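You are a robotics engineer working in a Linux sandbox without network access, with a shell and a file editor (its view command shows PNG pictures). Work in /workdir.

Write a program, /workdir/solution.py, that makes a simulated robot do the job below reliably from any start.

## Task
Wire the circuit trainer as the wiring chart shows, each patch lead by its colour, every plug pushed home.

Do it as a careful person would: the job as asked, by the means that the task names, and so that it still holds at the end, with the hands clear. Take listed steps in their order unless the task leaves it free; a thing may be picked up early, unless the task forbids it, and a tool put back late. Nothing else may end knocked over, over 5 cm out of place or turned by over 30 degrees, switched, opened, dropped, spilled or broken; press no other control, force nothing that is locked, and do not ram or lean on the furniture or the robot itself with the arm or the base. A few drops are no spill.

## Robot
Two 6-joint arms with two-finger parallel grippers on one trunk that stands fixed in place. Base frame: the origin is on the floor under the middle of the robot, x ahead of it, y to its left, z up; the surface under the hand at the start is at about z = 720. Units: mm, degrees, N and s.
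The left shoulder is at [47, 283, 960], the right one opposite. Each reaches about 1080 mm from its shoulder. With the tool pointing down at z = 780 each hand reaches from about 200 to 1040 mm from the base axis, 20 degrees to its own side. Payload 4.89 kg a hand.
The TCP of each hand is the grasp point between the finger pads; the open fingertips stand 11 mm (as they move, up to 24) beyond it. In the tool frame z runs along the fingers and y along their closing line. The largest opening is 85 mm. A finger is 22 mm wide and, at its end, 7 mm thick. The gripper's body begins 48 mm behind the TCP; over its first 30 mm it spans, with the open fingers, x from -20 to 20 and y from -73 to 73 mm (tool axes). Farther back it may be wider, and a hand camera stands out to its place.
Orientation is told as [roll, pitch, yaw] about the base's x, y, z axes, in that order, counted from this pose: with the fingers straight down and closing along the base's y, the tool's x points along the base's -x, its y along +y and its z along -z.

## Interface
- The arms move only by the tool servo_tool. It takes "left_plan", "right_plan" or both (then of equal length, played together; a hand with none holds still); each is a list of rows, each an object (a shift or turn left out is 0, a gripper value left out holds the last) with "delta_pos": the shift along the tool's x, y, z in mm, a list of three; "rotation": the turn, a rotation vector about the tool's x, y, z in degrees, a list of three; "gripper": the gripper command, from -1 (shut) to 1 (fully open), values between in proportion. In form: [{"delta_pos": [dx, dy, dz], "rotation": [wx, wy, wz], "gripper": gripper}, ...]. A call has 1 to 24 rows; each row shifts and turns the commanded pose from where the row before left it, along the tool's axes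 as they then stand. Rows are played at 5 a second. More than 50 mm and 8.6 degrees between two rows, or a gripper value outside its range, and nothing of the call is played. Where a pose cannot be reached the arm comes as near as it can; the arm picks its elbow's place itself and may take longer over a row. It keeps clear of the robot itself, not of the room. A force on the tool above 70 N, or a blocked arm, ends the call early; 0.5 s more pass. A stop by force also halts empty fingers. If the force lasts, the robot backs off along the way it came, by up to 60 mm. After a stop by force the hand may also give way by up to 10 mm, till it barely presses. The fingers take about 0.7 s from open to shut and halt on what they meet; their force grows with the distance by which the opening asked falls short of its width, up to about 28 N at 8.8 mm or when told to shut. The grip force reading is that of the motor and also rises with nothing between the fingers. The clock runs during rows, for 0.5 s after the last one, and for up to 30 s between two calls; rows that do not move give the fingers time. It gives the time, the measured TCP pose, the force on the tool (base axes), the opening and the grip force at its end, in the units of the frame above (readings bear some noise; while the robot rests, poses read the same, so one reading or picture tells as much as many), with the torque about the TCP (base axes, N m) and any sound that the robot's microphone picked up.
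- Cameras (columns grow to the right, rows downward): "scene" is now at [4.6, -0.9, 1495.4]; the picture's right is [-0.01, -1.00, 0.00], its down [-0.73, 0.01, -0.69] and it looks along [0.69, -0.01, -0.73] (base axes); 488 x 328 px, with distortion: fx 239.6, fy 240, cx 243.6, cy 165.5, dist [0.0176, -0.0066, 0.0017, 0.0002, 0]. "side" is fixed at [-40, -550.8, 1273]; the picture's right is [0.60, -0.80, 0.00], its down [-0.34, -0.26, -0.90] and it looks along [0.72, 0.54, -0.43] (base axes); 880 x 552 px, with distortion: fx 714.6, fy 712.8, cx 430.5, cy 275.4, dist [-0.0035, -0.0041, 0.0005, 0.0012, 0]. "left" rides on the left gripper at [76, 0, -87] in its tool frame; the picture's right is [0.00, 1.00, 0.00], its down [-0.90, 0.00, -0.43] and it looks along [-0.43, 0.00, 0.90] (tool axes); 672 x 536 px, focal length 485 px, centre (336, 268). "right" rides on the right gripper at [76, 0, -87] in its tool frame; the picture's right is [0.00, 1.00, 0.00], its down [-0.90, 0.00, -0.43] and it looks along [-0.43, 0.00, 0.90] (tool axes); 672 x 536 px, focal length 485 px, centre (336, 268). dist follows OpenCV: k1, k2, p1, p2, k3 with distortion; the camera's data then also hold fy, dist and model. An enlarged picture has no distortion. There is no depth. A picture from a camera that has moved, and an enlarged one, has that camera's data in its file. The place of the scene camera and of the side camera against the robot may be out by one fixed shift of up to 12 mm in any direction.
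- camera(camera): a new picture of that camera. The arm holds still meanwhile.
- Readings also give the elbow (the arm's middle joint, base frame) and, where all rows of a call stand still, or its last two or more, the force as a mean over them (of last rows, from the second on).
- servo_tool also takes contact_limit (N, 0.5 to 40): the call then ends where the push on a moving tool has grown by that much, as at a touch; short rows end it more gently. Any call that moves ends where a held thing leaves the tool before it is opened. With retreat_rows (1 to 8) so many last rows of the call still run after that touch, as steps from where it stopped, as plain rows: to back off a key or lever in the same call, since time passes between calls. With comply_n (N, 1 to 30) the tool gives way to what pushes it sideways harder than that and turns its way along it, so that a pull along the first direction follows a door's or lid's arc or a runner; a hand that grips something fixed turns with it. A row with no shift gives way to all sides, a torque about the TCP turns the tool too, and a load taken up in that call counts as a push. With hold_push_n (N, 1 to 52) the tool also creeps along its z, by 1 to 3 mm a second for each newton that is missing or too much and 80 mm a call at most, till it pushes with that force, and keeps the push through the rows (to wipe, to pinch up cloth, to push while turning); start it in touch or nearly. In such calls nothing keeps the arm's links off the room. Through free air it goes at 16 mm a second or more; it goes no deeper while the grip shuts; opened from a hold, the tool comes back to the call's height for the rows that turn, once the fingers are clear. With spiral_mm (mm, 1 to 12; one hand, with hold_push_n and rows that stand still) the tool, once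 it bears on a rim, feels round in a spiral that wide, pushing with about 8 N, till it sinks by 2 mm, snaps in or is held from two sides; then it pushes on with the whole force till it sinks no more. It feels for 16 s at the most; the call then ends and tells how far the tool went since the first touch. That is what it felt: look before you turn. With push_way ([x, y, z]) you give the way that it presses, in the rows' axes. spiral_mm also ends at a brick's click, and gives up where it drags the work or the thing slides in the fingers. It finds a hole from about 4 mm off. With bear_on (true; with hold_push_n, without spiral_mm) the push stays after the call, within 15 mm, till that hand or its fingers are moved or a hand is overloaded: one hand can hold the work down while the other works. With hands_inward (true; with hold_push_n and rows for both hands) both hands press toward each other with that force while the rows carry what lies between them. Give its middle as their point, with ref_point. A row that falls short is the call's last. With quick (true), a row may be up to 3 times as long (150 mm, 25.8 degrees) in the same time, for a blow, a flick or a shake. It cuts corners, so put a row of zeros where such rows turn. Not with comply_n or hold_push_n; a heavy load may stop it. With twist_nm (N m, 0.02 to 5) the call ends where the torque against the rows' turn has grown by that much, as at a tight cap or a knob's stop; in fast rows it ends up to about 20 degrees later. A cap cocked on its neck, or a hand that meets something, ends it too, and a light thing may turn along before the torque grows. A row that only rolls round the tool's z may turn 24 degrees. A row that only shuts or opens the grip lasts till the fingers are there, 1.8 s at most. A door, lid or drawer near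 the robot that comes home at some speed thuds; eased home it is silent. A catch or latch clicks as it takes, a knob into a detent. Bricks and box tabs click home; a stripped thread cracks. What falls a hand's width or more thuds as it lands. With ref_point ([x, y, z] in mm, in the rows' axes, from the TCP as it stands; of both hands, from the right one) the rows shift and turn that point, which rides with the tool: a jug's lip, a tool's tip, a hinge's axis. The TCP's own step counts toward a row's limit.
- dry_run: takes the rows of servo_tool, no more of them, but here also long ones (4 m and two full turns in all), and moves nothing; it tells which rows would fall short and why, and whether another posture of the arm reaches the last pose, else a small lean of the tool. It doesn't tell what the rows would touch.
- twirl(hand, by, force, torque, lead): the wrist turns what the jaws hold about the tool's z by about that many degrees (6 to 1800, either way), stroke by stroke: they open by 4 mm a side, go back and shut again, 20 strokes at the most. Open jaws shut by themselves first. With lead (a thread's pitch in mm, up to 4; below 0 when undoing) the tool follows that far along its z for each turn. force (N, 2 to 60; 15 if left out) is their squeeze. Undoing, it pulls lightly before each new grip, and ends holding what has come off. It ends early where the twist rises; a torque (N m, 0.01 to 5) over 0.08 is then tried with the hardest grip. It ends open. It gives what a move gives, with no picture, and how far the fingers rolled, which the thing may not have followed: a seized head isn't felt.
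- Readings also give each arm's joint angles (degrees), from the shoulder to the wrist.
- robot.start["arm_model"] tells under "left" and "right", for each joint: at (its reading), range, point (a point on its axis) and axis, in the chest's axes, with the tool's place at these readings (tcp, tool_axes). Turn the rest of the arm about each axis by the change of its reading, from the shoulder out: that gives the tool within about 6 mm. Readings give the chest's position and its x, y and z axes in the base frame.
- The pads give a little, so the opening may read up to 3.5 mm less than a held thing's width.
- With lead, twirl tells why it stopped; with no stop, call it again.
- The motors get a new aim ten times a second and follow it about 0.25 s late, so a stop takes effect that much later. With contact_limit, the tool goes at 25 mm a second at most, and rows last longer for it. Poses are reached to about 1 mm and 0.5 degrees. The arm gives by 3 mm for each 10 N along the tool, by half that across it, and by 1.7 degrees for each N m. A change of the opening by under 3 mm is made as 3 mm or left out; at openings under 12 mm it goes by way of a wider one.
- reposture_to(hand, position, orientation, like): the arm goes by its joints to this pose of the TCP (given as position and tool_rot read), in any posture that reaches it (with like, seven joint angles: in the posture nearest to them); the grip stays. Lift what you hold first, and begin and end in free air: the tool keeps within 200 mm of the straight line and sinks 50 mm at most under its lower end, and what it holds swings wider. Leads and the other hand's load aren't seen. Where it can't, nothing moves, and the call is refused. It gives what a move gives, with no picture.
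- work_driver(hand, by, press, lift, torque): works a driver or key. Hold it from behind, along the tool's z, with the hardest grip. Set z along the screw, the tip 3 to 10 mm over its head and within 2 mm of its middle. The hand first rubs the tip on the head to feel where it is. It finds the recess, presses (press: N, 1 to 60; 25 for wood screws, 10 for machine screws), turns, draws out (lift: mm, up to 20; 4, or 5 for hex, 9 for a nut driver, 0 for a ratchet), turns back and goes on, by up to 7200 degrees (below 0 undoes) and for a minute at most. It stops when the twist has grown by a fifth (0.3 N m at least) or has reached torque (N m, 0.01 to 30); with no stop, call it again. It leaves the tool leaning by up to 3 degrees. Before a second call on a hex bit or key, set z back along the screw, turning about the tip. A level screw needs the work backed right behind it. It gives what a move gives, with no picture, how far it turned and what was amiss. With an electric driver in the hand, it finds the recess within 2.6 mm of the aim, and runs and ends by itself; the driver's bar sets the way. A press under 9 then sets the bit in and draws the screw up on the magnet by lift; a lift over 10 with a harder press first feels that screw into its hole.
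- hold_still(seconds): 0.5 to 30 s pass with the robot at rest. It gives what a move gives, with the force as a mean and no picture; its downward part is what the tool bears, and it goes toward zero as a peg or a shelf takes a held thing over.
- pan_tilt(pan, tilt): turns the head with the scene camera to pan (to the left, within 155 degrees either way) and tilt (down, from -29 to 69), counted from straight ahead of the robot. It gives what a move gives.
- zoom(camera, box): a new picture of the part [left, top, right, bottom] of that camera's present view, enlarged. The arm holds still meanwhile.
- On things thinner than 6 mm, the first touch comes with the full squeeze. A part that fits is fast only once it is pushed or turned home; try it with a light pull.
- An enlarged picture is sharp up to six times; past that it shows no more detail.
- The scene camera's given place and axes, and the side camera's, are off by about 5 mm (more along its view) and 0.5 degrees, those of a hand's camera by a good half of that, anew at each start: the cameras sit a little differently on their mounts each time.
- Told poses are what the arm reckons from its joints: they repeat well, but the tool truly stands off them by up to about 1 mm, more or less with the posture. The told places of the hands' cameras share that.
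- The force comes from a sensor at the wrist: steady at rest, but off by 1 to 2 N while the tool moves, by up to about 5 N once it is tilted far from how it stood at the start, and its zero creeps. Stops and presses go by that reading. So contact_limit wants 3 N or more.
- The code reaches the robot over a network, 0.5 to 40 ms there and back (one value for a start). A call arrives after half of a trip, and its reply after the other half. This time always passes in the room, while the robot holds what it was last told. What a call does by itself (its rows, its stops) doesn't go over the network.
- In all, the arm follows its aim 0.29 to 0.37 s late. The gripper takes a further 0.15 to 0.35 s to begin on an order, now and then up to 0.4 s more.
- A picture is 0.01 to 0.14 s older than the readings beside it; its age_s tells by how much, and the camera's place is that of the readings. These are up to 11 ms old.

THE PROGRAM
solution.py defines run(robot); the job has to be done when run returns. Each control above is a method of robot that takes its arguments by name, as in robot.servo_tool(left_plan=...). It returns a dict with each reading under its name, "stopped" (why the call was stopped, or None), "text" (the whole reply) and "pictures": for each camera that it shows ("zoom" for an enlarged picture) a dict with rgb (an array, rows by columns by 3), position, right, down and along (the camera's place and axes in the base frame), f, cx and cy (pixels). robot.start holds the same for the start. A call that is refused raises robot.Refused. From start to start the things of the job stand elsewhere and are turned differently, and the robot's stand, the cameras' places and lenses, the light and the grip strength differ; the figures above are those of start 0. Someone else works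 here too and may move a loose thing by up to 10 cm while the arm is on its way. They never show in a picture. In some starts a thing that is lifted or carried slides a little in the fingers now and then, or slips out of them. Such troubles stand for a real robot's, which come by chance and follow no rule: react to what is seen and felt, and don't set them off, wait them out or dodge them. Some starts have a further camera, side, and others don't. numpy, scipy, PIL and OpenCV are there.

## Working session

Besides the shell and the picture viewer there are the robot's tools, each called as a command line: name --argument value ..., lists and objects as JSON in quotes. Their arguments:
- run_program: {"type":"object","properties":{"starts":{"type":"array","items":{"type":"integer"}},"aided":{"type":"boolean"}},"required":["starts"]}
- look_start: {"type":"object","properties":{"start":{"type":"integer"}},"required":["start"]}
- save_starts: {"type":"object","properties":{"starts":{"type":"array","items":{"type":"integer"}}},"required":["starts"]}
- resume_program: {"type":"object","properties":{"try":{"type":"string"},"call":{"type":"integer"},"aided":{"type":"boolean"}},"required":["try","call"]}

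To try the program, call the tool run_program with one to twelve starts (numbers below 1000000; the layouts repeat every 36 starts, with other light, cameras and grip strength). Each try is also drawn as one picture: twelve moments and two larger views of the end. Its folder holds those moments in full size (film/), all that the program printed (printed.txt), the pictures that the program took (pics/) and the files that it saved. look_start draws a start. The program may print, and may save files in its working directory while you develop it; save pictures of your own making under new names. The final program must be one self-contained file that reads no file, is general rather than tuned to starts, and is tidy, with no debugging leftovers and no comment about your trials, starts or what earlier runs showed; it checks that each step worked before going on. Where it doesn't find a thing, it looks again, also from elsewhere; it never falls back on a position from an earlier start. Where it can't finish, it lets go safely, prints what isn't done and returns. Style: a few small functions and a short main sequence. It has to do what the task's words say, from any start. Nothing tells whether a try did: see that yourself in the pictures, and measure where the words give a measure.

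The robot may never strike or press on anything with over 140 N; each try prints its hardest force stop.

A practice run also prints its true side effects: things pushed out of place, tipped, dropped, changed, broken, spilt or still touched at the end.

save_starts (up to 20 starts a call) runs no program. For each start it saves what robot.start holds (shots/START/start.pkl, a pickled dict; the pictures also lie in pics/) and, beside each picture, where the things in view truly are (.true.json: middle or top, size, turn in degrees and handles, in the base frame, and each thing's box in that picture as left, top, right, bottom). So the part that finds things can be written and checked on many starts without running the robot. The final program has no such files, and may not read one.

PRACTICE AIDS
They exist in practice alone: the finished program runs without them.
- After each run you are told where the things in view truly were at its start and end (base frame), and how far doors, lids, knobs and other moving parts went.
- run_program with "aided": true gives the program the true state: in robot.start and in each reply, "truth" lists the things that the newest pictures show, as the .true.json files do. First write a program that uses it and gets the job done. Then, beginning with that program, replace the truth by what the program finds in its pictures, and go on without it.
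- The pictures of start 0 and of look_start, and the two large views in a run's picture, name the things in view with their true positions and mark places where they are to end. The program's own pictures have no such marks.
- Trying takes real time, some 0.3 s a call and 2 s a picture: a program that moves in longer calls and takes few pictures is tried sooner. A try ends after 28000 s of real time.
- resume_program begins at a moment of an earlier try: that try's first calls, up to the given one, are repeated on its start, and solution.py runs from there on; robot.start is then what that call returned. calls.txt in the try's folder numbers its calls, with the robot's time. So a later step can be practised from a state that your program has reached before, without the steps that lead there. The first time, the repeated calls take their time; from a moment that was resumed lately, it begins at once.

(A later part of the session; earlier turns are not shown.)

run_program --starts '[5,6]' --aided true

```text
start 5: the program ran to its end; ended at 2281 s after 1466 calls; force stops 1, the hardest at 81 N; side effects: none; picture: runs/018_start5/film.png
truly, at the start (base frame, mm): red patch lead middle [686.0, 321.0, 736.0]; red patch plug middle [796.0, 354.0, 735.0], turned -10.0 degrees; red patch plug middle [773.0, 290.0, 757.0], turned -90.0 degrees; black patch lead middle [812.0, 197.0, 766.0]; black patch plug middle [811.0, 252.0, 735.0], turned -28.0 degrees; black patch plug middle [846.0, 170.0, 729.0], turned 64.0 degrees; yellow patch lead middle [867.0, -192.0, 773.0]; yellow patch plug middle [800.0, -204.0, 735.0], turned -9.0 degrees; yellow patch plug middle [805.0, -242.0, 735.0], turned -26.0 degrees; blue patch lead middle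 [749.0, -374.0, 731.0]; blue patch plug middle [773.0, -290.0, 757.0], turned -90.0 degrees; blue patch plug middle [822.0, -347.0, 735.0], turned 125.0 degrees; circuit trainer middle [718.0, 0.0, 778.0], turned -90.0 degrees; trainer kit board middle [663.0, 0.0, 733.0], turned -90.0 degrees
truly, at the end (base frame, mm): red patch lead middle [754.0, 152.0, 768.0]; red patch plug middle [700.0, 55.0, 785.0], turned 100.0 degrees; red patch plug middle [700.0, 125.0, 783.0], turned -156.0 degrees; black patch lead middle [666.0, -21.0, 793.0]; black patch plug middle [656.0, 55.0, 783.0], turned -107.0 degrees; black patch plug middle [700.0, -60.0, 783.0], turned -133.0 degrees; yellow patch lead middle [701.0, -75.0, 788.0]; yellow patch plug middle [701.0, -125.0, 785.0], turned -31.0 degrees; yellow patch plug middle [657.0, -60.0, 783.0], turned -64.0 degrees; blue patch lead middle [654.0, 10.0, 792.0]; blue patch plug middle [656.0, -125.0, 783.0], turned -102.0 degrees; blue patch plug middle [656.0, 125.0, 784.0], turned -115.0 degrees

start 6: the program ran to its end; ended at 947 s after 587 calls; force stops 0; side effects: none; picture: runs/018_start6/film.png
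truly, at the start (base frame, mm): red patch lead middle [532.0, 381.0, 735.0]; red patch plug middle [634.0, 447.0, 726.0], turned 9.0 degrees; red patch plug middle [623.0, 340.0, 757.0], turned -90.0 degrees; black patch lead middle [642.0, 275.0, 742.0]; black patch plug middle [673.0, 305.0, 735.0], turned 39.0 degrees; black patch plug middle [700.0, 227.0, 729.0], turned 57.0 degrees; yellow patch lead middle [524.0, -168.0, 737.0]; yellow patch plug middle [623.0, -145.0, 757.0], turned -90.0 degrees; yellow patch plug middle [623.0, -190.0, 757.0], turned -90.0 degrees; blue patch lead middle [603.0, -273.0, 751.0]; blue patch plug middle [670.0, -208.0, 735.0], turned 120.0 degrees; blue patch plug middle [667.0, -277.0, 735.0], turned -168.0 degrees; circuit trainer middle [568.0, 50.0, 778.0], turned -90.0 degrees; trainer kit board middle [513.0, 50.0, 733.0], turned -90.0 degrees
truly, at the end (base frame, mm): red patch lead middle [481.0, 163.0, 778.0]; red patch plug middle [550.0, 175.0, 783.0], turned -162.0 degrees; red patch plug middle [550.0, 105.0, 783.0], turned -67.0 degrees; black patch lead middle [531.0, 109.0, 783.0]; black patch plug middle [506.0, 105.0, 784.0], turned 45.0 degrees; black patch plug middle [550.0, -10.0, 783.0], turned -146.0 degrees; yellow patch lead middle [460.0, -73.0, 772.0]; yellow patch plug middle [550.0, -75.0, 783.0], turned -157.0 degrees; yellow patch plug middle [506.0, -10.0, 783.0], turned -92.0 degrees; blue patch lead middle [497.0, 64.0, 795.0]; blue patch plug middle [506.0, -75.0, 783.0], turned -85.0 degrees; blue patch plug middle [506.0, 175.0, 785.0], turned 161.0 degrees
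```

```bash
cd /workdir && cat dev/lg.sh && wc -l src/*.py && dev/lg.sh runs/018_start5 | head -150
```

```text
#!/bin/bash
# condensed log: lg.sh RUNDIR [depth: 2 = hide lines indented by >= 4]
grep -v "^ *[0-9.]* #[0-9]*  \{${2:-4},\}" $1/dbg.txt | sed 's/^ *//; s/\.[0-9] #/ #/' | cut -c1-150
  288 src/a_base.py
  141 src/b_hand.py
  171 src/c_view.py
  296 src/d_plug.py
  179 src/e_plan.py
  129 src/f_work.py
  266 src/g_job.py
 1470 total
63 #56 e0 PANEL v14 home   
78 #70 e9 blue v18+4 @59,291 
78 #70 e10 yellow v18+4 @59,291 
78 #70 e11 red v18+4 @59,291 78,361,-38 pin -2,-10,1 s0.87 err 1 | 54,290,-11 pin 0,-0,-10 s0.78 err 2
78 #70 e12 black v18+4 @59,291 89,247,-39 pin 5,9,0 s0.70 err 1 | 107,183,-21 pin 3,-4,-9 s0.48 err 27
90 #80 e14 black v18+7 @98,215 89,247,-38 pin 5,9,0 s0.65 err 1 | 122,168,-41 pin 9,3,-4 s0.59 err 0
90 #81 e16 PLAN l black 89,247,-38 -> None slack 28 cost 14.1/6.1 tilt 31
121 #90   laid at -36,230,-14 tilt 38
138 #106 e18 blue v25+4 @-73,257 
138 #106 e19 yellow v25+4 @-73,257 
138 #106 e20 black v25+4 @-73,257 -39,215,-38 pin -7,7,1 s0.63 err 1 | 45,171,-25 pin 8,-2,-6 s0.33 err 76
138 #107 e22 PLAN l black -39,215,-38 -> None lean -105 cost 15.4/3.4 tilt 8
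167 #117   laid at -103,237,-15 tilt 15
183 #133 e25 blue v30+4 @-94,246 
183 #133 e26 yellow v30+4 @-94,246 
183 #133 e27 black v30+4 @-94,246 -94,227,-37 pin -1,10,0 s0.75 err 1 | 23,170,-9 pin 5,-2,-9 s0.38 err 103
183 #134 e29 PLAN l black -94,227,-37 -> 96 lean 59 cost 5.8/4.1 tilt 31
225 #149   set in 96 pecks 1 at -0.2 -0.3 depth 13.7 boot -7,7,-0
256 #173 e34 PANEL v36 home 96   
268 #185 e43 blue v40+4 @23,170 
268 #185 e44 yellow v40+4 @23,170 
268 #185 e45 black v40+4 @23,170 78,199,-26 pin 4,7,-6 s0.76 err 1
268 #186 e47 PLAN l black 78,199,-26 -> None slack 28 cost 13.8/5.8 tilt 15
299 #195   laid at -91,216,5 tilt 43
318 #211 e49 blue v44+4 @-94,220 
318 #211 e50 yellow v44+4 @-94,220 
318 #211 e51 black v44+4 @-94,220 -79,227,-38 pin 9,5,-0 s0.72 err 1
318 #212 e53 PLAN l black -79,227,-38 -> None slack 26 cost 16.9/4.9 tilt 44
347 #222   laid at -145,186,-6 tilt 38
364 #238 e55 blue v48+4 @-168,190 
364 #238 e56 yellow v48+4 @-168,190 
364 #238 e57 black v48+4 @-168,190 -148,201,-37 pin -7,-7,-0 s0.66 err 1
364 #239 e59 PLAN l black -148,201,-37 -> 13 lean 45 cost 13.6/11.4 tilt 44
379 #246 Trying again: the fingers did not close on the plug
399 #261 e61 PANEL v53 home 96   
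409 #273 e70 blue v57+4 @-148,201 
409 #273 e71 yellow v57+4 @-148,201 
409 #273 e72 black v57+4 @-148,201 -157,188,-37 pin -4,-9,-0 s0.72 err 1
409 #274 e74 PLAN l black -157,188,-37 -> 13 lean 29 cost 12.2/10.3 tilt 59
428 #281 Trying again: the fingers did not close on the plug
448 #296 e76 PANEL v62 home 96   
459 #308 e85 blue v66+4 @-157,188 
459 #308 e86 yellow v66+4 @-157,188 
459 #308 e87 black v66+4 @-157,188 -168,180,-38 pin -1,-10,0 s0.78 err 1
459 #309 e89 PLAN l black -168,180,-38 -> 13 lean 45 cost 16.1/13.8 tilt 45
472 #316 Trying again: the left hand was stopped in row 2 (left hand): the force on the tool changed by as much as was asked; the commanded pose now l
474 #317   STOP stopped in row 2 (left hand): the held thing left the tool; the commanded pose is now the measured o
491 #331 e91 PANEL v71 home 96   
502 #343 e100 blue v75+4 @-168,180 
502 #343 e101 yellow v75+4 @-168,180 
502 #343 e102 black v75+4 @-168,180 -169,165,-38 pin -0,-10,-0 s0.75 err 1
502 #344 e104 PLAN l black -169,165,-38 -> 13 lean 45 cost 13.6/11.4 tilt 44
544 #358   STOP stopped in row 8 (left hand): the held thing left the tool; the commanded pose is now the measured o
544 #358   set in 13 pecks 1 at -0.6 -0.2 depth 12.3 boot 8,-6,0
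556 #365 Trying again: the plug did not go home in socket 13
571 #380 e109 PANEL v81 home 96   cov 14:6
587 #394 e118 blue v85+4 @-18,-61 
587 #394 e119 yellow v85+4 @-18,-61 70,-209,2 pin -0,8,6 s0.42 err 45 | 80,-205,-31 pin 0,8,6 s0.40 err 13
587 #394 e120 black v85+4 @-18,-61 -54,-52,13 pin 7,-6,-5 s0.65 err 2
587 #395 e122 PLAN r black -54,-52,13 -> None lean -75 cost 9.5/1.5 tilt 19
616 #405   laid at -190,-71,-15 tilt 46
633 #421 e125 blue v90+4 @-202,-73 
633 #421 e126 black v90+4 @-202,-73 -207,-30,-38 pin 10,-3,0 s0.72 err 2
633 #422 e128 PLAN r black -207,-30,-38 -> None lean -135 cost 15.3/3.3 tilt 43
658 #432   laid at -174,-84,-17 tilt 45
676 #448 e131 blue v95+4 @-174,-84 
676 #448 e132 black v95+4 @-174,-84 -173,3,-36 pin -4,-9,-3 s0.60 err 3
685 #458 e134 black v95+7 @-173,3 -174,2,-37 pin -4,-9,-1 s0.59 err 1
685 #459 e136 PLAN r black -174,2,-37 -> 13 lean 45 cost 17.3/9.1 tilt 41
740 #483   STOP stopped in row 10 (right hand): the held thing left the tool; the commanded pose is now the measured
740 #483   set in 13 pecks 4 at -0.8 1.7 depth 14.4 boot 7,-7,-0
752 #490 Trying again: the plug did not go home in socket 13
767 #505 e141 PANEL v104 home 96   
778 #517 e150 blue v108+4 @-18,-60 
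778 #517 e151 black v108+4 @-18,-60 -51,-44,10 pin 8,-5,-3 s0.71 err 2
778 #518 e153 PLAN r black -51,-44,10 -> None lean 75 cost 12.2/4.2 tilt 28
810 #529   laid at -195,-72,-15 tilt 54
830 #545 e156 blue v113+4 @-203,-77 
830 #545 e157 black v113+4 @-203,-77 -204,-36,-38 pin 9,-5,-0 s0.69 err 2
830 #546 e159 PLAN r black -204,-36,-38 -> None slack 54 cost 18.0/6.0 tilt 6
843 #552 Trying again: the fingers did not close on the plug
863 #567 e160 PANEL v117 home 96   
878 #581 e169 blue v121+4 @66,326 
878 #581 e170 red v121+4 @66,326 79,361,-38 pin -2,-10,0 s0.85 err 0 | 54,290,-11 pin 0,-0,-10 s0.82 err 2
878 #582 e172 PLAN l red 54,290,-11 -> L lean 0 cost 3.2/0.7 tilt 0
931 #603   set in L pecks 3 at 1.3 0.3 depth 13.3 boot -6,8,0
961 #627 e177 PANEL v127 home 96 L   
972 #639 e186 blue v131+4 @69,337 
972 #639 e187 red v131+4 @69,337 64,383,-43 pin 5,-8,3 s0.84 err 0
972 #640 e189 PLAN l red 64,383,-43 -> 95 lean 59 cost 8.4/5.2 tilt 50
1019 #656   set in 95 pecks 1 at 0.8 1.0 depth 9.9 boot 10,3,0
1045 #676 e194 PANEL v137 home 95 96 L   
1061 #690 e203 blue v141+4 @75,-207 99,-351,-38 pin 8,6,-0 s0.89 err 2 | 55,-290,-10 pin 0,-0,-10 s0.83 err 2
1061 #690 e204 yellow v141+4 @75,-207 85,-248,-38 pin 4,9,0 s0.81 err 1 | 81,-211,-37 pin 1,10,2 s0.74 err 2
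1061 #691 e206 PLAN r yellow 81,-211,-37 -> None slack 10 cost 13.6/5.6 tilt 38
1075 #697 Trying again: the fingers did not close on the plug
1093 #712 e207 PANEL v145 home 95 96 L   
1104 #724 e216 yellow v149+4 @83,-230 85,-248,-38 pin 4,9,1 s0.83 err 2 | 81,-211,-38 pin 2,10,-0 s0.75 err 3
1104 #725 e218 PLAN r yellow 81,-211,-38 -> None slack 119 cost 17.8/9.8 tilt 47
1116 #731 Trying again: the fingers did not close on the plug
1135 #746 e219 PANEL v153 home 95 96 L   
1146 #758 e228 yellow v157+4 @83,-230 85,-248,-38 pin 4,9,1 s0.83 err 2 | 81,-211,-38 pin 2,10,-1 s0.74 err 3
1146 #759 e230 PLAN r yellow 85,-248,-38 -> None slack 114 cost 17.8/9.8 tilt 28
1164 #766 Trying again: the fingers did not close on the plug
1185 #781 e231 PANEL v161 home 95 96 L   
1196 #793 e240 yellow v165+4 @83,-230 85,-248,-38 pin 4,9,0 s0.83 err 2 | 81,-211,-38 pin 2,10,1 s0.75 err 2
1196 #794 e242 PLAN r yellow 85,-248,-38 -> None slack 125 cost 18.2/10.2 tilt 23
1209 #800 Trying again: the fingers did not close on the plug
1228 #815 e243 PANEL v169 home 95 96 L   
1239 #827 e252 yellow v173+4 @83,-230 85,-248,-38 pin 4,9,0 s0.85 err 2 | 81,-211,-37 pin 1,10,2 s0.74 err 3
1239 #828 e254 PLAN r yellow 81,-211,-37 -> None slack 182 cost 18.9/10.9 tilt 56
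1274 #837   laid at 35,-232,58 tilt 56
1293 #853 e256 yellow v177+4 @-61,-262 -17,-258,-37 pin 6,8,-0 s0.84 err 2
1293 #854 e258 PLAN r yellow -17,-258,-37 -> 14 lean 29 cost 2.4/1.7 tilt 58
1334 #869   set in 14 pecks 1 at -0.8 -0.6 depth 9.5 boot -10,-3,-0
1361 #890 e263 PANEL v183 home 14 95 96 L   
1372 #902 e272 yellow v187+4 @-17,-258 86,-185,-38 pin 7,8,0 s0.61 err 1
1372 #903 e274 PLAN r yellow 86,-185,-38 -> None slack 10 cost 13.6/5.6 tilt 30
1400 #912   laid at -38,-244,1 tilt 29
1418 #928 e276 yellow v191+4 @-41,-256 -34,-235,-37 pin 9,5,-0 s0.83 err 2
1418 #929 e278 PLAN r yellow -34,-235,-37 -> A1 lean 29 cost 3.2/2.1 tilt 58
1477 #957   set in A1 pecks 5 at 1.7 0.5 depth 10.9 boot -5,-9,-0
1500 #977 e283 PANEL v197 home 14 95 96 A1 L   cov 13:21
1512 #989 e292 blue v201+4 @77,-320 55,-290,-9 pin 0,0,-10 s0.83 err 1 | 98,-351,-37 pin 8,6,-0 s0.81 err 2
1512 #990 e294 PLAN r blue 55,-290,-9 -> A2 lean 0 cost 3.1/0.7 tilt 0
1553 #1004   set in A2 pecks 1 at 0.1 0.5 depth 9.6 boot -10,1,0
1580 #1025 e299 PANEL v207 home 14 95 96 A1 A2 L   cov 13:21
1591 #1037 e308 blue v211+4 @70,-310 88,-332,-36 pin 7,-7,-1 s0.84 err 1
1591 #1038 e310 PLAN r blue 88,-332,-36 -> None slack 91 cost 15.5/7.5 tilt 0
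1625 #1048   laid at -60,-228,-17 tilt 0
1645 #1064 e312 blue v215+4 @-118,-269 -93,-217,-33 pin -9,-0,-3 s0.78 err 1
1645 #1065 e314 PLAN r blue -93,-217,-33 -> N lean 45 cost 6.7/6.4 tilt 36
1699 #1085   set in N pecks 3 at 1.5 0.4 depth 9.5 boot -10,0,-0
1722 #1105 e319 PANEL v221 home 14 95 96 A1 A2 L N   cov 13:21
1722 #1105 e328 SWEEP 13
1764 #1124 e329 PANEL v225 home 14 95 96 A1 A2 L N   
1775 #1136 e338 black v229+4 @-204,-36 -204,-35,-38 pin 9,-5,0 s0.66 err 2
1775 #1137 e340 PLAN r black -204,-35,-38 -> None slack 75 cost 18.9/6.9 tilt 1
1802 #1146   laid at -131,-15,-7 tilt 2
1820 #1162 e342 black v233+4 @-180,-32 -152,-29,-38 pin 10,2,-0 s0.63 err 2
1826 #1165 e344 PLAN l black -152,-28,-38 -> 13 lean 29 cost 21.4/12.2 tilt 59
1860 #1180   STOP stopped in row 3 (left hand): the held thing left the tool; the commanded pose is now the measured o
1869 #1184   set in 13 pecks 2 at -1.7 -0.7 depth 12.2 boot 1,-10,0
1881 #1191 Trying again: the plug did not go home in socket 13
1895 #1206 e349 PANEL v239 home 14 95 96 A1 A2 L N   
1911 #1220 e358 black v243+4 @-18,-61 -16,-69,10 pin -6,7,-3 s0.57 err 2
1923 #1230 e360 black v243+7 @-16,-69 -16,-69,10 pin -6,7,-3 s0.57 err 2
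1923 #1231 e362 PLAN r black -16,-69,10 -> None slack 26 cost 13.2/5.2 tilt 9
1958 #1242   laid at -178,-69,-6 tilt 19
1974 #1258 e364 black v250+4 @-188,-98 -188,-77,-35 pin 5,-8,-3 s0.61 err 2
```

```bash
cd /workdir && cat src/a_base.py src/b_hand.py
```

```text
"""Wires the circuit trainer as its wiring chart shows.

The hand cameras are calibrated on the trainer's sockets and the chart is read. Then, plug by
plug: find it from several views, take it so that it can be stood upright, set its pin into
the socket and press it home from above. A plug that lies too awkwardly for that is first
drawn into the open by its cord. Lengths are in mm, angles in degrees, forces in N.
"""
from collections import Counter, namedtuple
from functools import lru_cache
from itertools import combinations, product

import cv2
import numpy as np
from scipy import ndimage
from scipy.optimize import least_squares
from scipy.sparse.csgraph import dijkstra
from scipy.spatial import ConvexHull, cKDTree
from scipy.spatial.transform import Rotation

UP = np.array([0.0, 0.0, 1.0])
SIDE = {"left": 1, "right": -1}

# The kit's frame: origin in the middle of the panel's face, x towards the devices, y to the left.
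TERMINALS = ("L", "95", "97", "13", "A1", "N", "96", "98", "14", "A2")
TERMINAL_INKS = ("red", "black", "black", "green", "yellow", "blue", "black", "black", "green", "yellow")
SOCKETS = np.array([[x, y, 0.0] for x in (-18, -62) for y in (125, 55, 5, -60, -125)])
SOCKET_RADIUS = 8.5
TABLE_Z, PANEL_HEIGHT = 720.0, 53.0
KIT_BOXES = np.array([
    [[-900, -1200, -90], [900, 1200, -53]],  # table
    [[-220, -370, -90], [110, 370, -44]],    # board
    [[40, 175, -90], [70, 355, -26]],        # racks
    [[40, -355, -90], [70, -175, -26]],
    [[-90, -160, -90], [90, 160, 0]],        # trainer
    [[21, 8, -9], [80, 59, 53]],             # relay
    [[21, -151, -9], [82, -99, 53]],         # contactor
    [[37, 112, -9], [63, 138, 17]],          # lamp
    [[34, -76, -9], [66, -42, 18]]], float)  # start button
BOARD_Z = KIT_BOXES[1, 1, 2]
SURROUNDINGS = np.array([
    [[125, -1200, 600], [900, 1200, 1200]],          # wall shelves
    [[415, -1200, -90], [900, 1200, 1200]]], float)  # wall

# The chart's frame: origin in the middle of the card's lower edge, x into the card, z up along it.
CHART_RINGS = np.array([[0.0, y, z] for z in (194, 105) for y in (151, 62, -3, -85, -168)])
CHART_BOX = np.array([[-3.0, -213, -10], [40, 213, 305]])
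CHART_LEAN = 30.0
COLOURS = ("red", "black", "yellow", "blue")

# A plug, measured from the middle of its body along its axis; the cord leaves sideways by a boot.
PLUG_RADIUS, PLUG_HALF, PIN_LENGTH = 6.5, 17.0, 14.0
BOOT_AT, BOOT_END, CORD_RADIUS = 7.0, 17.0, 1.8

# The hand, in the tool's frame.
PAD_HALF, PAD_END = 11.0, 24.4
CAMERA_AT = np.array([76.0, 0.0, -87.0])
CAMERA_AXES = np.array([[0.0, -0.9033, -0.429], [1.0, 0.0, 0.0], [0.0, -0.429, 0.9033]])
TOOL_DOWN = np.diag([-1.0, 1.0, -1.0])
GUARD = 12.0          # the push at which a careful move stops
CARRY_HEIGHT = 115.0  # of the hand over the panel

# Where a survey looks from: the camera's lean towards the robot and towards its own side.
VIEWPOINTS = ((27, 0), (6, 25), (-13, 0), (6, -25), (0, 0), (30, -28), (30, 28), (42, 0), (15, 12), (15, -12))
FURTHER_VIEWPOINTS = ((30, 28), (0, 0), (-18, 22), (30, -28), (-18, -22), (0, 40), (42, 0), (0, -40), (-28, 0))


class Trouble(Exception):
    """A step did not work."""


# ---------------------------------------------------------------- geometry

def unit(v):
    v = np.asarray(v, float)
    return v / np.maximum(np.linalg.norm(v, axis=-1, keepdims=True), 1e-9)


def dot(a, b):
    return np.sum(a * b, axis=-1)


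def norm(v):
    return np.linalg.norm(v, axis=-1)


def between(a, b):
    return np.degrees(np.arctan2(norm(np.cross(a, b)), dot(a, b)))


def wrap(angle):
    return (angle + 180.0) % 360.0 - 180.0


def turn(vector):
    return Rotation.from_rotvec(vector, degrees=True).as_matrix()


def spin(angle):
    return turn(np.multiply.outer(angle, UP))


def square_to(v, axis):
    return unit(v - axis * dot(v, axis)[..., None])


def swing(a, b, most=180.0):
    """The shortest turn that takes direction a to direction b, or only so much of it."""
    return turn(unit(np.cross(a, b)) * np.minimum(between(a, b), most)[..., None])


def around(axis, count):
    """Evenly spread directions square to an axis."""
    first = square_to(np.eye(3)[np.argmin(np.abs(axis))], axis)
    angle = np.linspace(0, 2 * np.pi, count, endpoint=False)[:, None]
    return first * np.cos(angle) + np.cross(axis, first) * np.sin(angle)


def grid(*ranges):
    return np.stack(np.meshgrid(*ranges, indexing="ij"), -1).reshape(-1, len(ranges))


def box_distance(points, box):
    over = np.abs(points - box.mean(0).astype(points.dtype)) - ((box[1] - box[0]) / 2).astype(points.dtype)
    x, y, z = np.moveaxis(over, -1, 0)
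    outside = np.sqrt(np.maximum(x, 0) ** 2 + np.maximum(y, 0) ** 2 + np.maximum(z, 0) ** 2)
    return outside + np.minimum(np.maximum(np.maximum(x, y), z), 0)


class Pose(namedtuple("Pose", "p R")):
    """A place and its axes, or a stack of them."""

    def world(self, points):
        return self.p[..., None, :] + np.asarray(points, float) @ np.swapaxes(self.R, -1, -2)

    def point(self, point):
        return self.p + self.R @ np.asarray(point, float)

    def local(self, points):
        return (points - self.p[..., None, :]) @ self.R

    def shifted(self, by):
        return Pose(self.p + by, self.R)

    def back(self, by):
        return Pose(self.p - by * self.R[..., 2], self.R)

    def pick(self, index):
        return Pose(self.p[index], self.R[index])


def stack(poses):
    return Pose(np.concatenate([pose.p.reshape(-1, 3) for pose in poses]),
                np.concatenate([pose.R.reshape(-1, 3, 3) for pose in poses]))


def stretch(start, goal, step, laps=0):
    """Poses on the straight way to a goal; the tool rolls the short way, or by so many laps more."""
    swung = Rotation.from_matrix(swing(start.R[:, 2], goal.R[:, 2])).as_rotvec(degrees=True)
    rest = (turn(swung) @ start.R).T @ goal.R
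    roll = np.degrees(np.arctan2(rest[1, 0], rest[0, 0])) + 360 * laps
    count = int(max(1, np.ceil(norm(goal.p - start.p) / step), np.ceil(np.hypot(norm(swung), roll) / 8)))
    share = np.arange(1, count + 1) / count
    return Pose(start.p + np.outer(share, goal.p - start.p), turn(np.outer(share, swung)) @ start.R @ spin(share * roll))


def halved(path):
    """The poses of a path after its first, and those half-way between them."""
    turns = Rotation.from_matrix(path.R[1:] @ np.swapaxes(path.R[:-1], 1, 2)).as_rotvec(degrees=True)
    return stack([path.pick(slice(1, None)), Pose((path.p[1:] + path.p[:-1]) / 2, turn(turns / 2) @ path.R[:-1])])


def remounted(camera, mount):
    return Pose(camera.point(mount[:3]), camera.R @ turn(mount[3:]))


# ---------------------------------------------------------------- the arm and what it must keep clear of

class Arm:
    """Closed-form kinematics of one arm, in the posture that it starts in."""

    def __init__(self, start, side):
        model, used = start["arm_model"][side], [0, 1, 3, 4, 5, 6]
        chest = np.array(start["chest position"])
        point, axis = np.array(model["point"])[used] + chest, np.array(model["axis"])[used]
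        tool = Pose(np.array(model["tcp"]) + chest, np.array(model["tool_axes"]).T)
        self.base, across = point[0], axis[1]
        self.hand_length = (tool.p - point[4]) @ tool.R[:, 2]
        wrist = tool.point([0, 0, -self.hand_length])
        links = np.array([point[2] - point[1], point[3] - point[2], wrist - point[4]])
        self.upper, self.fore, self.link = norm(np.cross(links, across))
        self.offset = (wrist - self.base) @ across
        self.sign = np.sign([axis[0, 2], 1, axis[2] @ across, axis[3] @ across,
                             axis[4] @ np.cross(across, UP), axis[5] @ tool.R[:, 2]])
        self.range = np.array(model["range"])[used]
        self.zero = np.array(model["at"])[used] - self.sign * self.angles(stack([tool]))[0][0]

    def angles(self, poses):
        tool = poses.R[..., 2]
        wrist = poses.p - self.hand_length * tool
        x, y, _ = (wrist - self.base).T
        heading = np.arctan2(y, x) - np.arcsin(np.clip(self.offset / np.hypot(x, y), -1, 1))
        out = np.stack([np.cos(heading), np.sin(heading), 0 * heading], -1)
        across = np.cross(UP, out)
        link = unit(np.cross(tool, across))
        knuckle = wrist - self.link * link
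        u, w = dot(knuckle - self.base, out), knuckle[:, 2] - self.base[2]
        bend = np.arccos(np.clip((u * u + w * w - self.upper ** 2 - self.fore ** 2) / (2 * self.upper * self.fore), -1, 1))
        lift = np.arctan2(u, w) - np.arctan2(self.fore * np.sin(bend), self.upper + self.fore * np.cos(bend))
        nod = np.arctan2(dot(link, out), link[:, 2]) - lift - bend
        sway = -np.arccos(np.clip(dot(tool, across), -1, 1))
        roll = np.arctan2(dot(link, poses.R[..., 1]), -dot(link, poses.R[..., 0]))
        spine = [wrist + 110 * tool, wrist + 55 * tool, wrist, wrist + 15 * link, knuckle,
                 knuckle - self.offset / 2 * across, knuckle - self.offset * across]
        return np.degrees(np.stack([heading, lift, bend, nod, sway, roll], -1)), np.stack(spine, 1)

    def solve(self, poses):
        """Joint angles, their least margin to a limit or a singular posture, and points along the wrist."""
        angles, spine = self.angles(poses)
        middle = self.range.mean(1)
        joints = middle + wrap(self.zero + self.sign * angles - middle)
        to_limit = np.minimum(joints - self.range[:, 0], self.range[:, 1] - joints).min(1)
        to_singular = np.minimum(71 - np.abs(angles[:, 2] - 86), 68 - np.abs(angles[:, 4] + 90))
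        return joints, np.minimum(to_limit, to_singular), spine


def hand_boxes(opening):
    """The hand as boxes in the tool's frame, each with the spacing at which it is probed."""
    gap = opening / 2
    end = PAD_END - 57 + np.sqrt(57 ** 2 - (gap - 6.5) ** 2)
    half = [([-PAD_HALF, gap, end - 14], [PAD_HALF, gap + 7, end], 4),
            ([-PAD_HALF, gap, end - 38], [PAD_HALF, gap + 7, end - 14], 12),
            ([-8, gap + 7, end - 38], [8, gap + 13, end - 6], 6),
            ([-15, gap, end - 70], [15, gap + 33, end - 40], 17),
            ([-21, 0, -95], [21, 64 + gap / 3, -52], 25)]
    mirrored = [([a[0], -b[1], a[2]], [b[0], -a[1], b[2]], spacing) for a, b, spacing in half]
    body = [([-58, -19, -130], [100, 19, -80], 25), ([-34, -38, -150], [34, 38, -92], 30)]
    return [(np.array([a, b], float), spacing) for a, b, spacing in half + mirrored + body]


@lru_cache
def hand_points(opening):
    points = []
    for box, spacing in hand_boxes(opening):
        filled = grid(*[np.linspace(a, b, int(np.ceil((b - a) / spacing)) + 1) for a, b in box.T])
        points.append(filled[box_distance(filled, box) > -0.01])
    return np.concatenate(points)


def hand_distance(poses, opening, points):
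    """For each pose and each point, how near the hand comes to the point."""
    local = poses.local(points).astype(np.float32)
    return np.min([box_distance(local, box) for box, _ in hand_boxes(opening)], 0)


class Room:
    """Where the kit and the chart stand, what is printed on the panel and which sockets hold a plug."""

    def __init__(self, kit, chart):
        self.kit, self.chart, self.prints, self.plugged = kit, chart, {}, set()

    def socket(self, name):
        return self.kit.point(SOCKETS[TERMINALS.index(name)])

    def kit_distance(self, points, boxes=KIT_BOXES):
        local = self.kit.local(points).astype(np.float32)
        return np.min([box_distance(local, box) for box in boxes], 0)

    def over(self, point):
        """The place just over the kit's surface at a point's x and y."""
        x, y, _ = self.kit.local(point[None])[0]
        return self.kit.point([x, y, 10 + max(b[2] for a, b in KIT_BOXES if a[0] < x < b[0] and a[1] < y < b[1])])

    def chart_distance(self, points):
        return box_distance(self.chart.local(points), CHART_BOX)

    def distance(self, points):
        """How far points are from all that must not be hit, with some play at the sides."""
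        plugs = [SOCKETS[TERMINALS.index(name)] + [[-6, -6, 0], [6, 6, 2 * PLUG_HALF]] for name in self.plugged]
        boxes = np.array([*KIT_BOXES, *SURROUNDINGS, *plugs]) + [[-0.7, -0.7, 0], [0.7, 0.7, 0]]
        return np.minimum(self.kit_distance(points, boxes), self.chart_distance(points) - 2)

    def clearance(self, arm, poses, probes, play=4.0):
        """For each pose, the gap between these things and the arm with its probes; -99 where the joints lack play."""
        _, margin, spine = arm.solve(poses)
        wrist = np.minimum(self.distance(spine) - [45, 48, 65, 65, 70, 60, 70], norm(spine[..., :2]) - 240).min(1)
        gap = np.where(margin > play, wrist, -99.0)
        gap[gap > 0] = np.minimum(gap[gap > 0], self.distance(poses.pick(gap > 0).world(probes)).min(1))
        return gap


class Hand:
    """Moves one hand and takes its pictures."""

    def __init__(self, robot, side):
        self.robot, self.side, self.arm = robot, side, Arm(robot.start, side)
        self.reply, self.opening, self.load = robot.start, 85.0, np.zeros((0, 3))
        self.mount, self.white, self.kit = np.zeros(6), np.ones(3), None
        self.aim, self.rest = self.pose, Pose(np.array([400.0, 520.0 * SIDE[side], 1060.0]), TOOL_DOWN)

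    @property
    def pose(self):
        turned = Rotation.from_euler("xyz", self.reply[self.side + "_tool_rot"], degrees=True).as_matrix()
        return Pose(np.array(self.reply[self.side + "_position"], float), turned @ TOOL_DOWN)

    @property
    def force(self):
        return np.array(self.reply[self.side + "_force"], float)

    @property
    def width(self):
        return self.reply[self.side + "_width"]

    @property
    def holds(self):
        return len(self.load) > 0 and self.width > 1

    @property
    def probes(self):
        """Points on the hand and on what it holds, in the tool's frame."""
        return np.concatenate([hand_points(max(self.opening, 13.0)), self.load])

    def play(self, rows, **options):
        """Plays rows; tells why they were stopped, or None."""
        for first in range(0, len(rows), 24):
            self.reply = self.robot.servo_tool(**{self.side + "_plan": rows[first:first + 24]}, **options)
            if self.reply["stopped"]:
                self.aim = self.pose
                return self.reply["stopped"]
        return None

    def rows(self, path):
        before = stack([self.aim, path.pick(slice(-1))])
        shifts = np.einsum("nji,nj->ni", before.R, path.p - before.p)
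        turns = Rotation.from_matrix(np.swapaxes(before.R, 1, 2) @ path.R).as_rotvec(degrees=True)
        return [{"delta_pos": shift.tolist(), "rotation": rotation.tolist()} for shift, rotation in zip(shifts, turns)]

    def reaches(self, path):
        """Whether the robot, which also keeps clear of itself, could follow a path."""
        rows = self.rows(path.pick(np.unique(np.linspace(0, len(path.p) - 1, 24).astype(int))))
        return "every row is in reach" in self.robot.dry_run(**{self.side + "_plan": rows})["text"]

    def follow(self, path, rest=0, **options):
        rows, self.aim = self.rows(path), path.pick(-1)
        return self.play(rows + [{}] * rest, **options)

    def move(self, goal, step=40.0, **options):
        return self.follow(stretch(self.aim, goal, step), **options)

    def carefully(self, goal, step, limit=GUARD):
        stopped = self.move(goal, step, contact_limit=limit)
        if stopped:
            raise Trouble("the %s hand was %s" % (self.side, stopped))

    def grip(self, opening):
        self.load = self.load[:0]
        if opening != self.opening:
            self.opening = opening
            self.play([{"gripper": opening / 42.5 - 1}])

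    def route(self, room, goal, start=None, above=0.0, probes=None):
        """A clear path to the goal, or None: straight, or up, across (at least that high) and down."""
        start, probes = start or self.aim, self.probes if probes is None else probes
        at_start, at_goal = room.clearance(self.arm, stack([start, goal]), probes, 0)
        if at_start == -99 or at_goal < 0:
            return None
        margin = np.clip(min(at_start, at_goal) - 1, 0, 10)
        for lift, laps in product((0, 40, 100, 200), (0, 1, -1)):
            top = max(start.p[2], goal.p[2], above) + lift
            a, b = (pose.shifted(UP * (top - pose.p[2]) * (lift + above > 0)) for pose in (start, goal))
            legs = [stretch(start, a, 45), stretch(a, b, 45, laps), stretch(b, goal, 45)]
            path = stack([leg for leg, needed in zip(legs, (norm(a.p - start.p), 1, norm(b.p - goal.p))) if needed])
            if np.abs(np.diff(self.arm.solve(stack([start, path]))[0], axis=0)).max() < 40:
                if room.clearance(self.arm, halved(stack([start, path])), probes, 1).min() > margin:
                    return path
        return None

    def way(self, room, goals, above=0.0):
        """A path to the first of these poses that the hand can get to, or None."""
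        paths = (self.route(room, goal, above=above) for goal in goals)
        return next((path for path in paths if path and self.reaches(path)), None)

    def go(self, path, **options):
        """Follows a path and comes to rest in free air."""
        if path is None:
            raise Trouble("there is no clear way for the %s hand" % self.side)
        stopped = self.follow(path, rest=2, **options)
        self.aim = self.pose
        if stopped or norm(self.aim.p - path.p[-1]) > 15:
            raise Trouble("the %s hand did not arrive (%s)" % (self.side, stopped or "out of reach"))

    def park(self, room):
        if norm(self.aim.p - self.rest.p) > 15:
            self.go(self.way(room, [self.rest]))

    def picture(self):
        return View(self.robot.camera(camera=self.side)["pictures"][self.side], self)

    def close_up(self, point, size):
        """An enlarged picture, that many mm wide, of a point in view."""
        camera = remounted(Pose(self.pose.point(CAMERA_AT), self.pose.R @ CAMERA_AXES), self.mount)
        lens, (x, y, z) = self.robot.start["pictures"][self.side], camera.local(point[None])[0]
        half, extent = lens["f"] * size / z / 2, np.array(lens["rgb"].shape[1::-1])
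        middle = np.clip(lens["f"] * np.array([x, y]) / z + [lens["cx"], lens["cy"]], half, extent - half)
        box = np.r_[middle - half, middle + half].round().astype(int).tolist()
        return View(self.robot.zoom(camera=self.side, box=box)["pictures"]["zoom"], self)

    def look(self, room, target, lean, distance, yaws=(0, -25, 25, -50, 50)):
        """A picture of the target from that far, leaning by (towards the robot, to the left) degrees, or None."""
        along = turn([-lean[1], -lean[0], 0]) @ -UP
        if room.kit_distance(target - np.outer(np.arange(20, 200, 5), along)).min() < 0:
            return None
        extras, yaws = grid([0, -30, 40, 90], yaws).T
        level = spin(yaws * SIDE[self.side]) @ TOOL_DOWN
        axes = swing(level @ CAMERA_AXES[:, 2], along) @ level
        goals = Pose(target - np.outer(distance + extras, along) - axes @ CAMERA_AT, axes)
        path = self.way(room, map(goals.pick, np.flatnonzero(room.clearance(self.arm, goals, self.probes) > 25)))
        if path is None:
            return None
        self.go(path)
        return self.picture()

    def survey(self, room, target, distance=310, count=4, viewpoints=VIEWPOINTS):
        """Pictures of a place from several sides."""
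        self.grip(85.0)
        views, target = [], room.over(target)
        for back, aside in viewpoints:
            view = len(views) < count and self.look(room, target, (back, aside * SIDE[self.side]), distance)
            views += [view] if view else []
        return views
```

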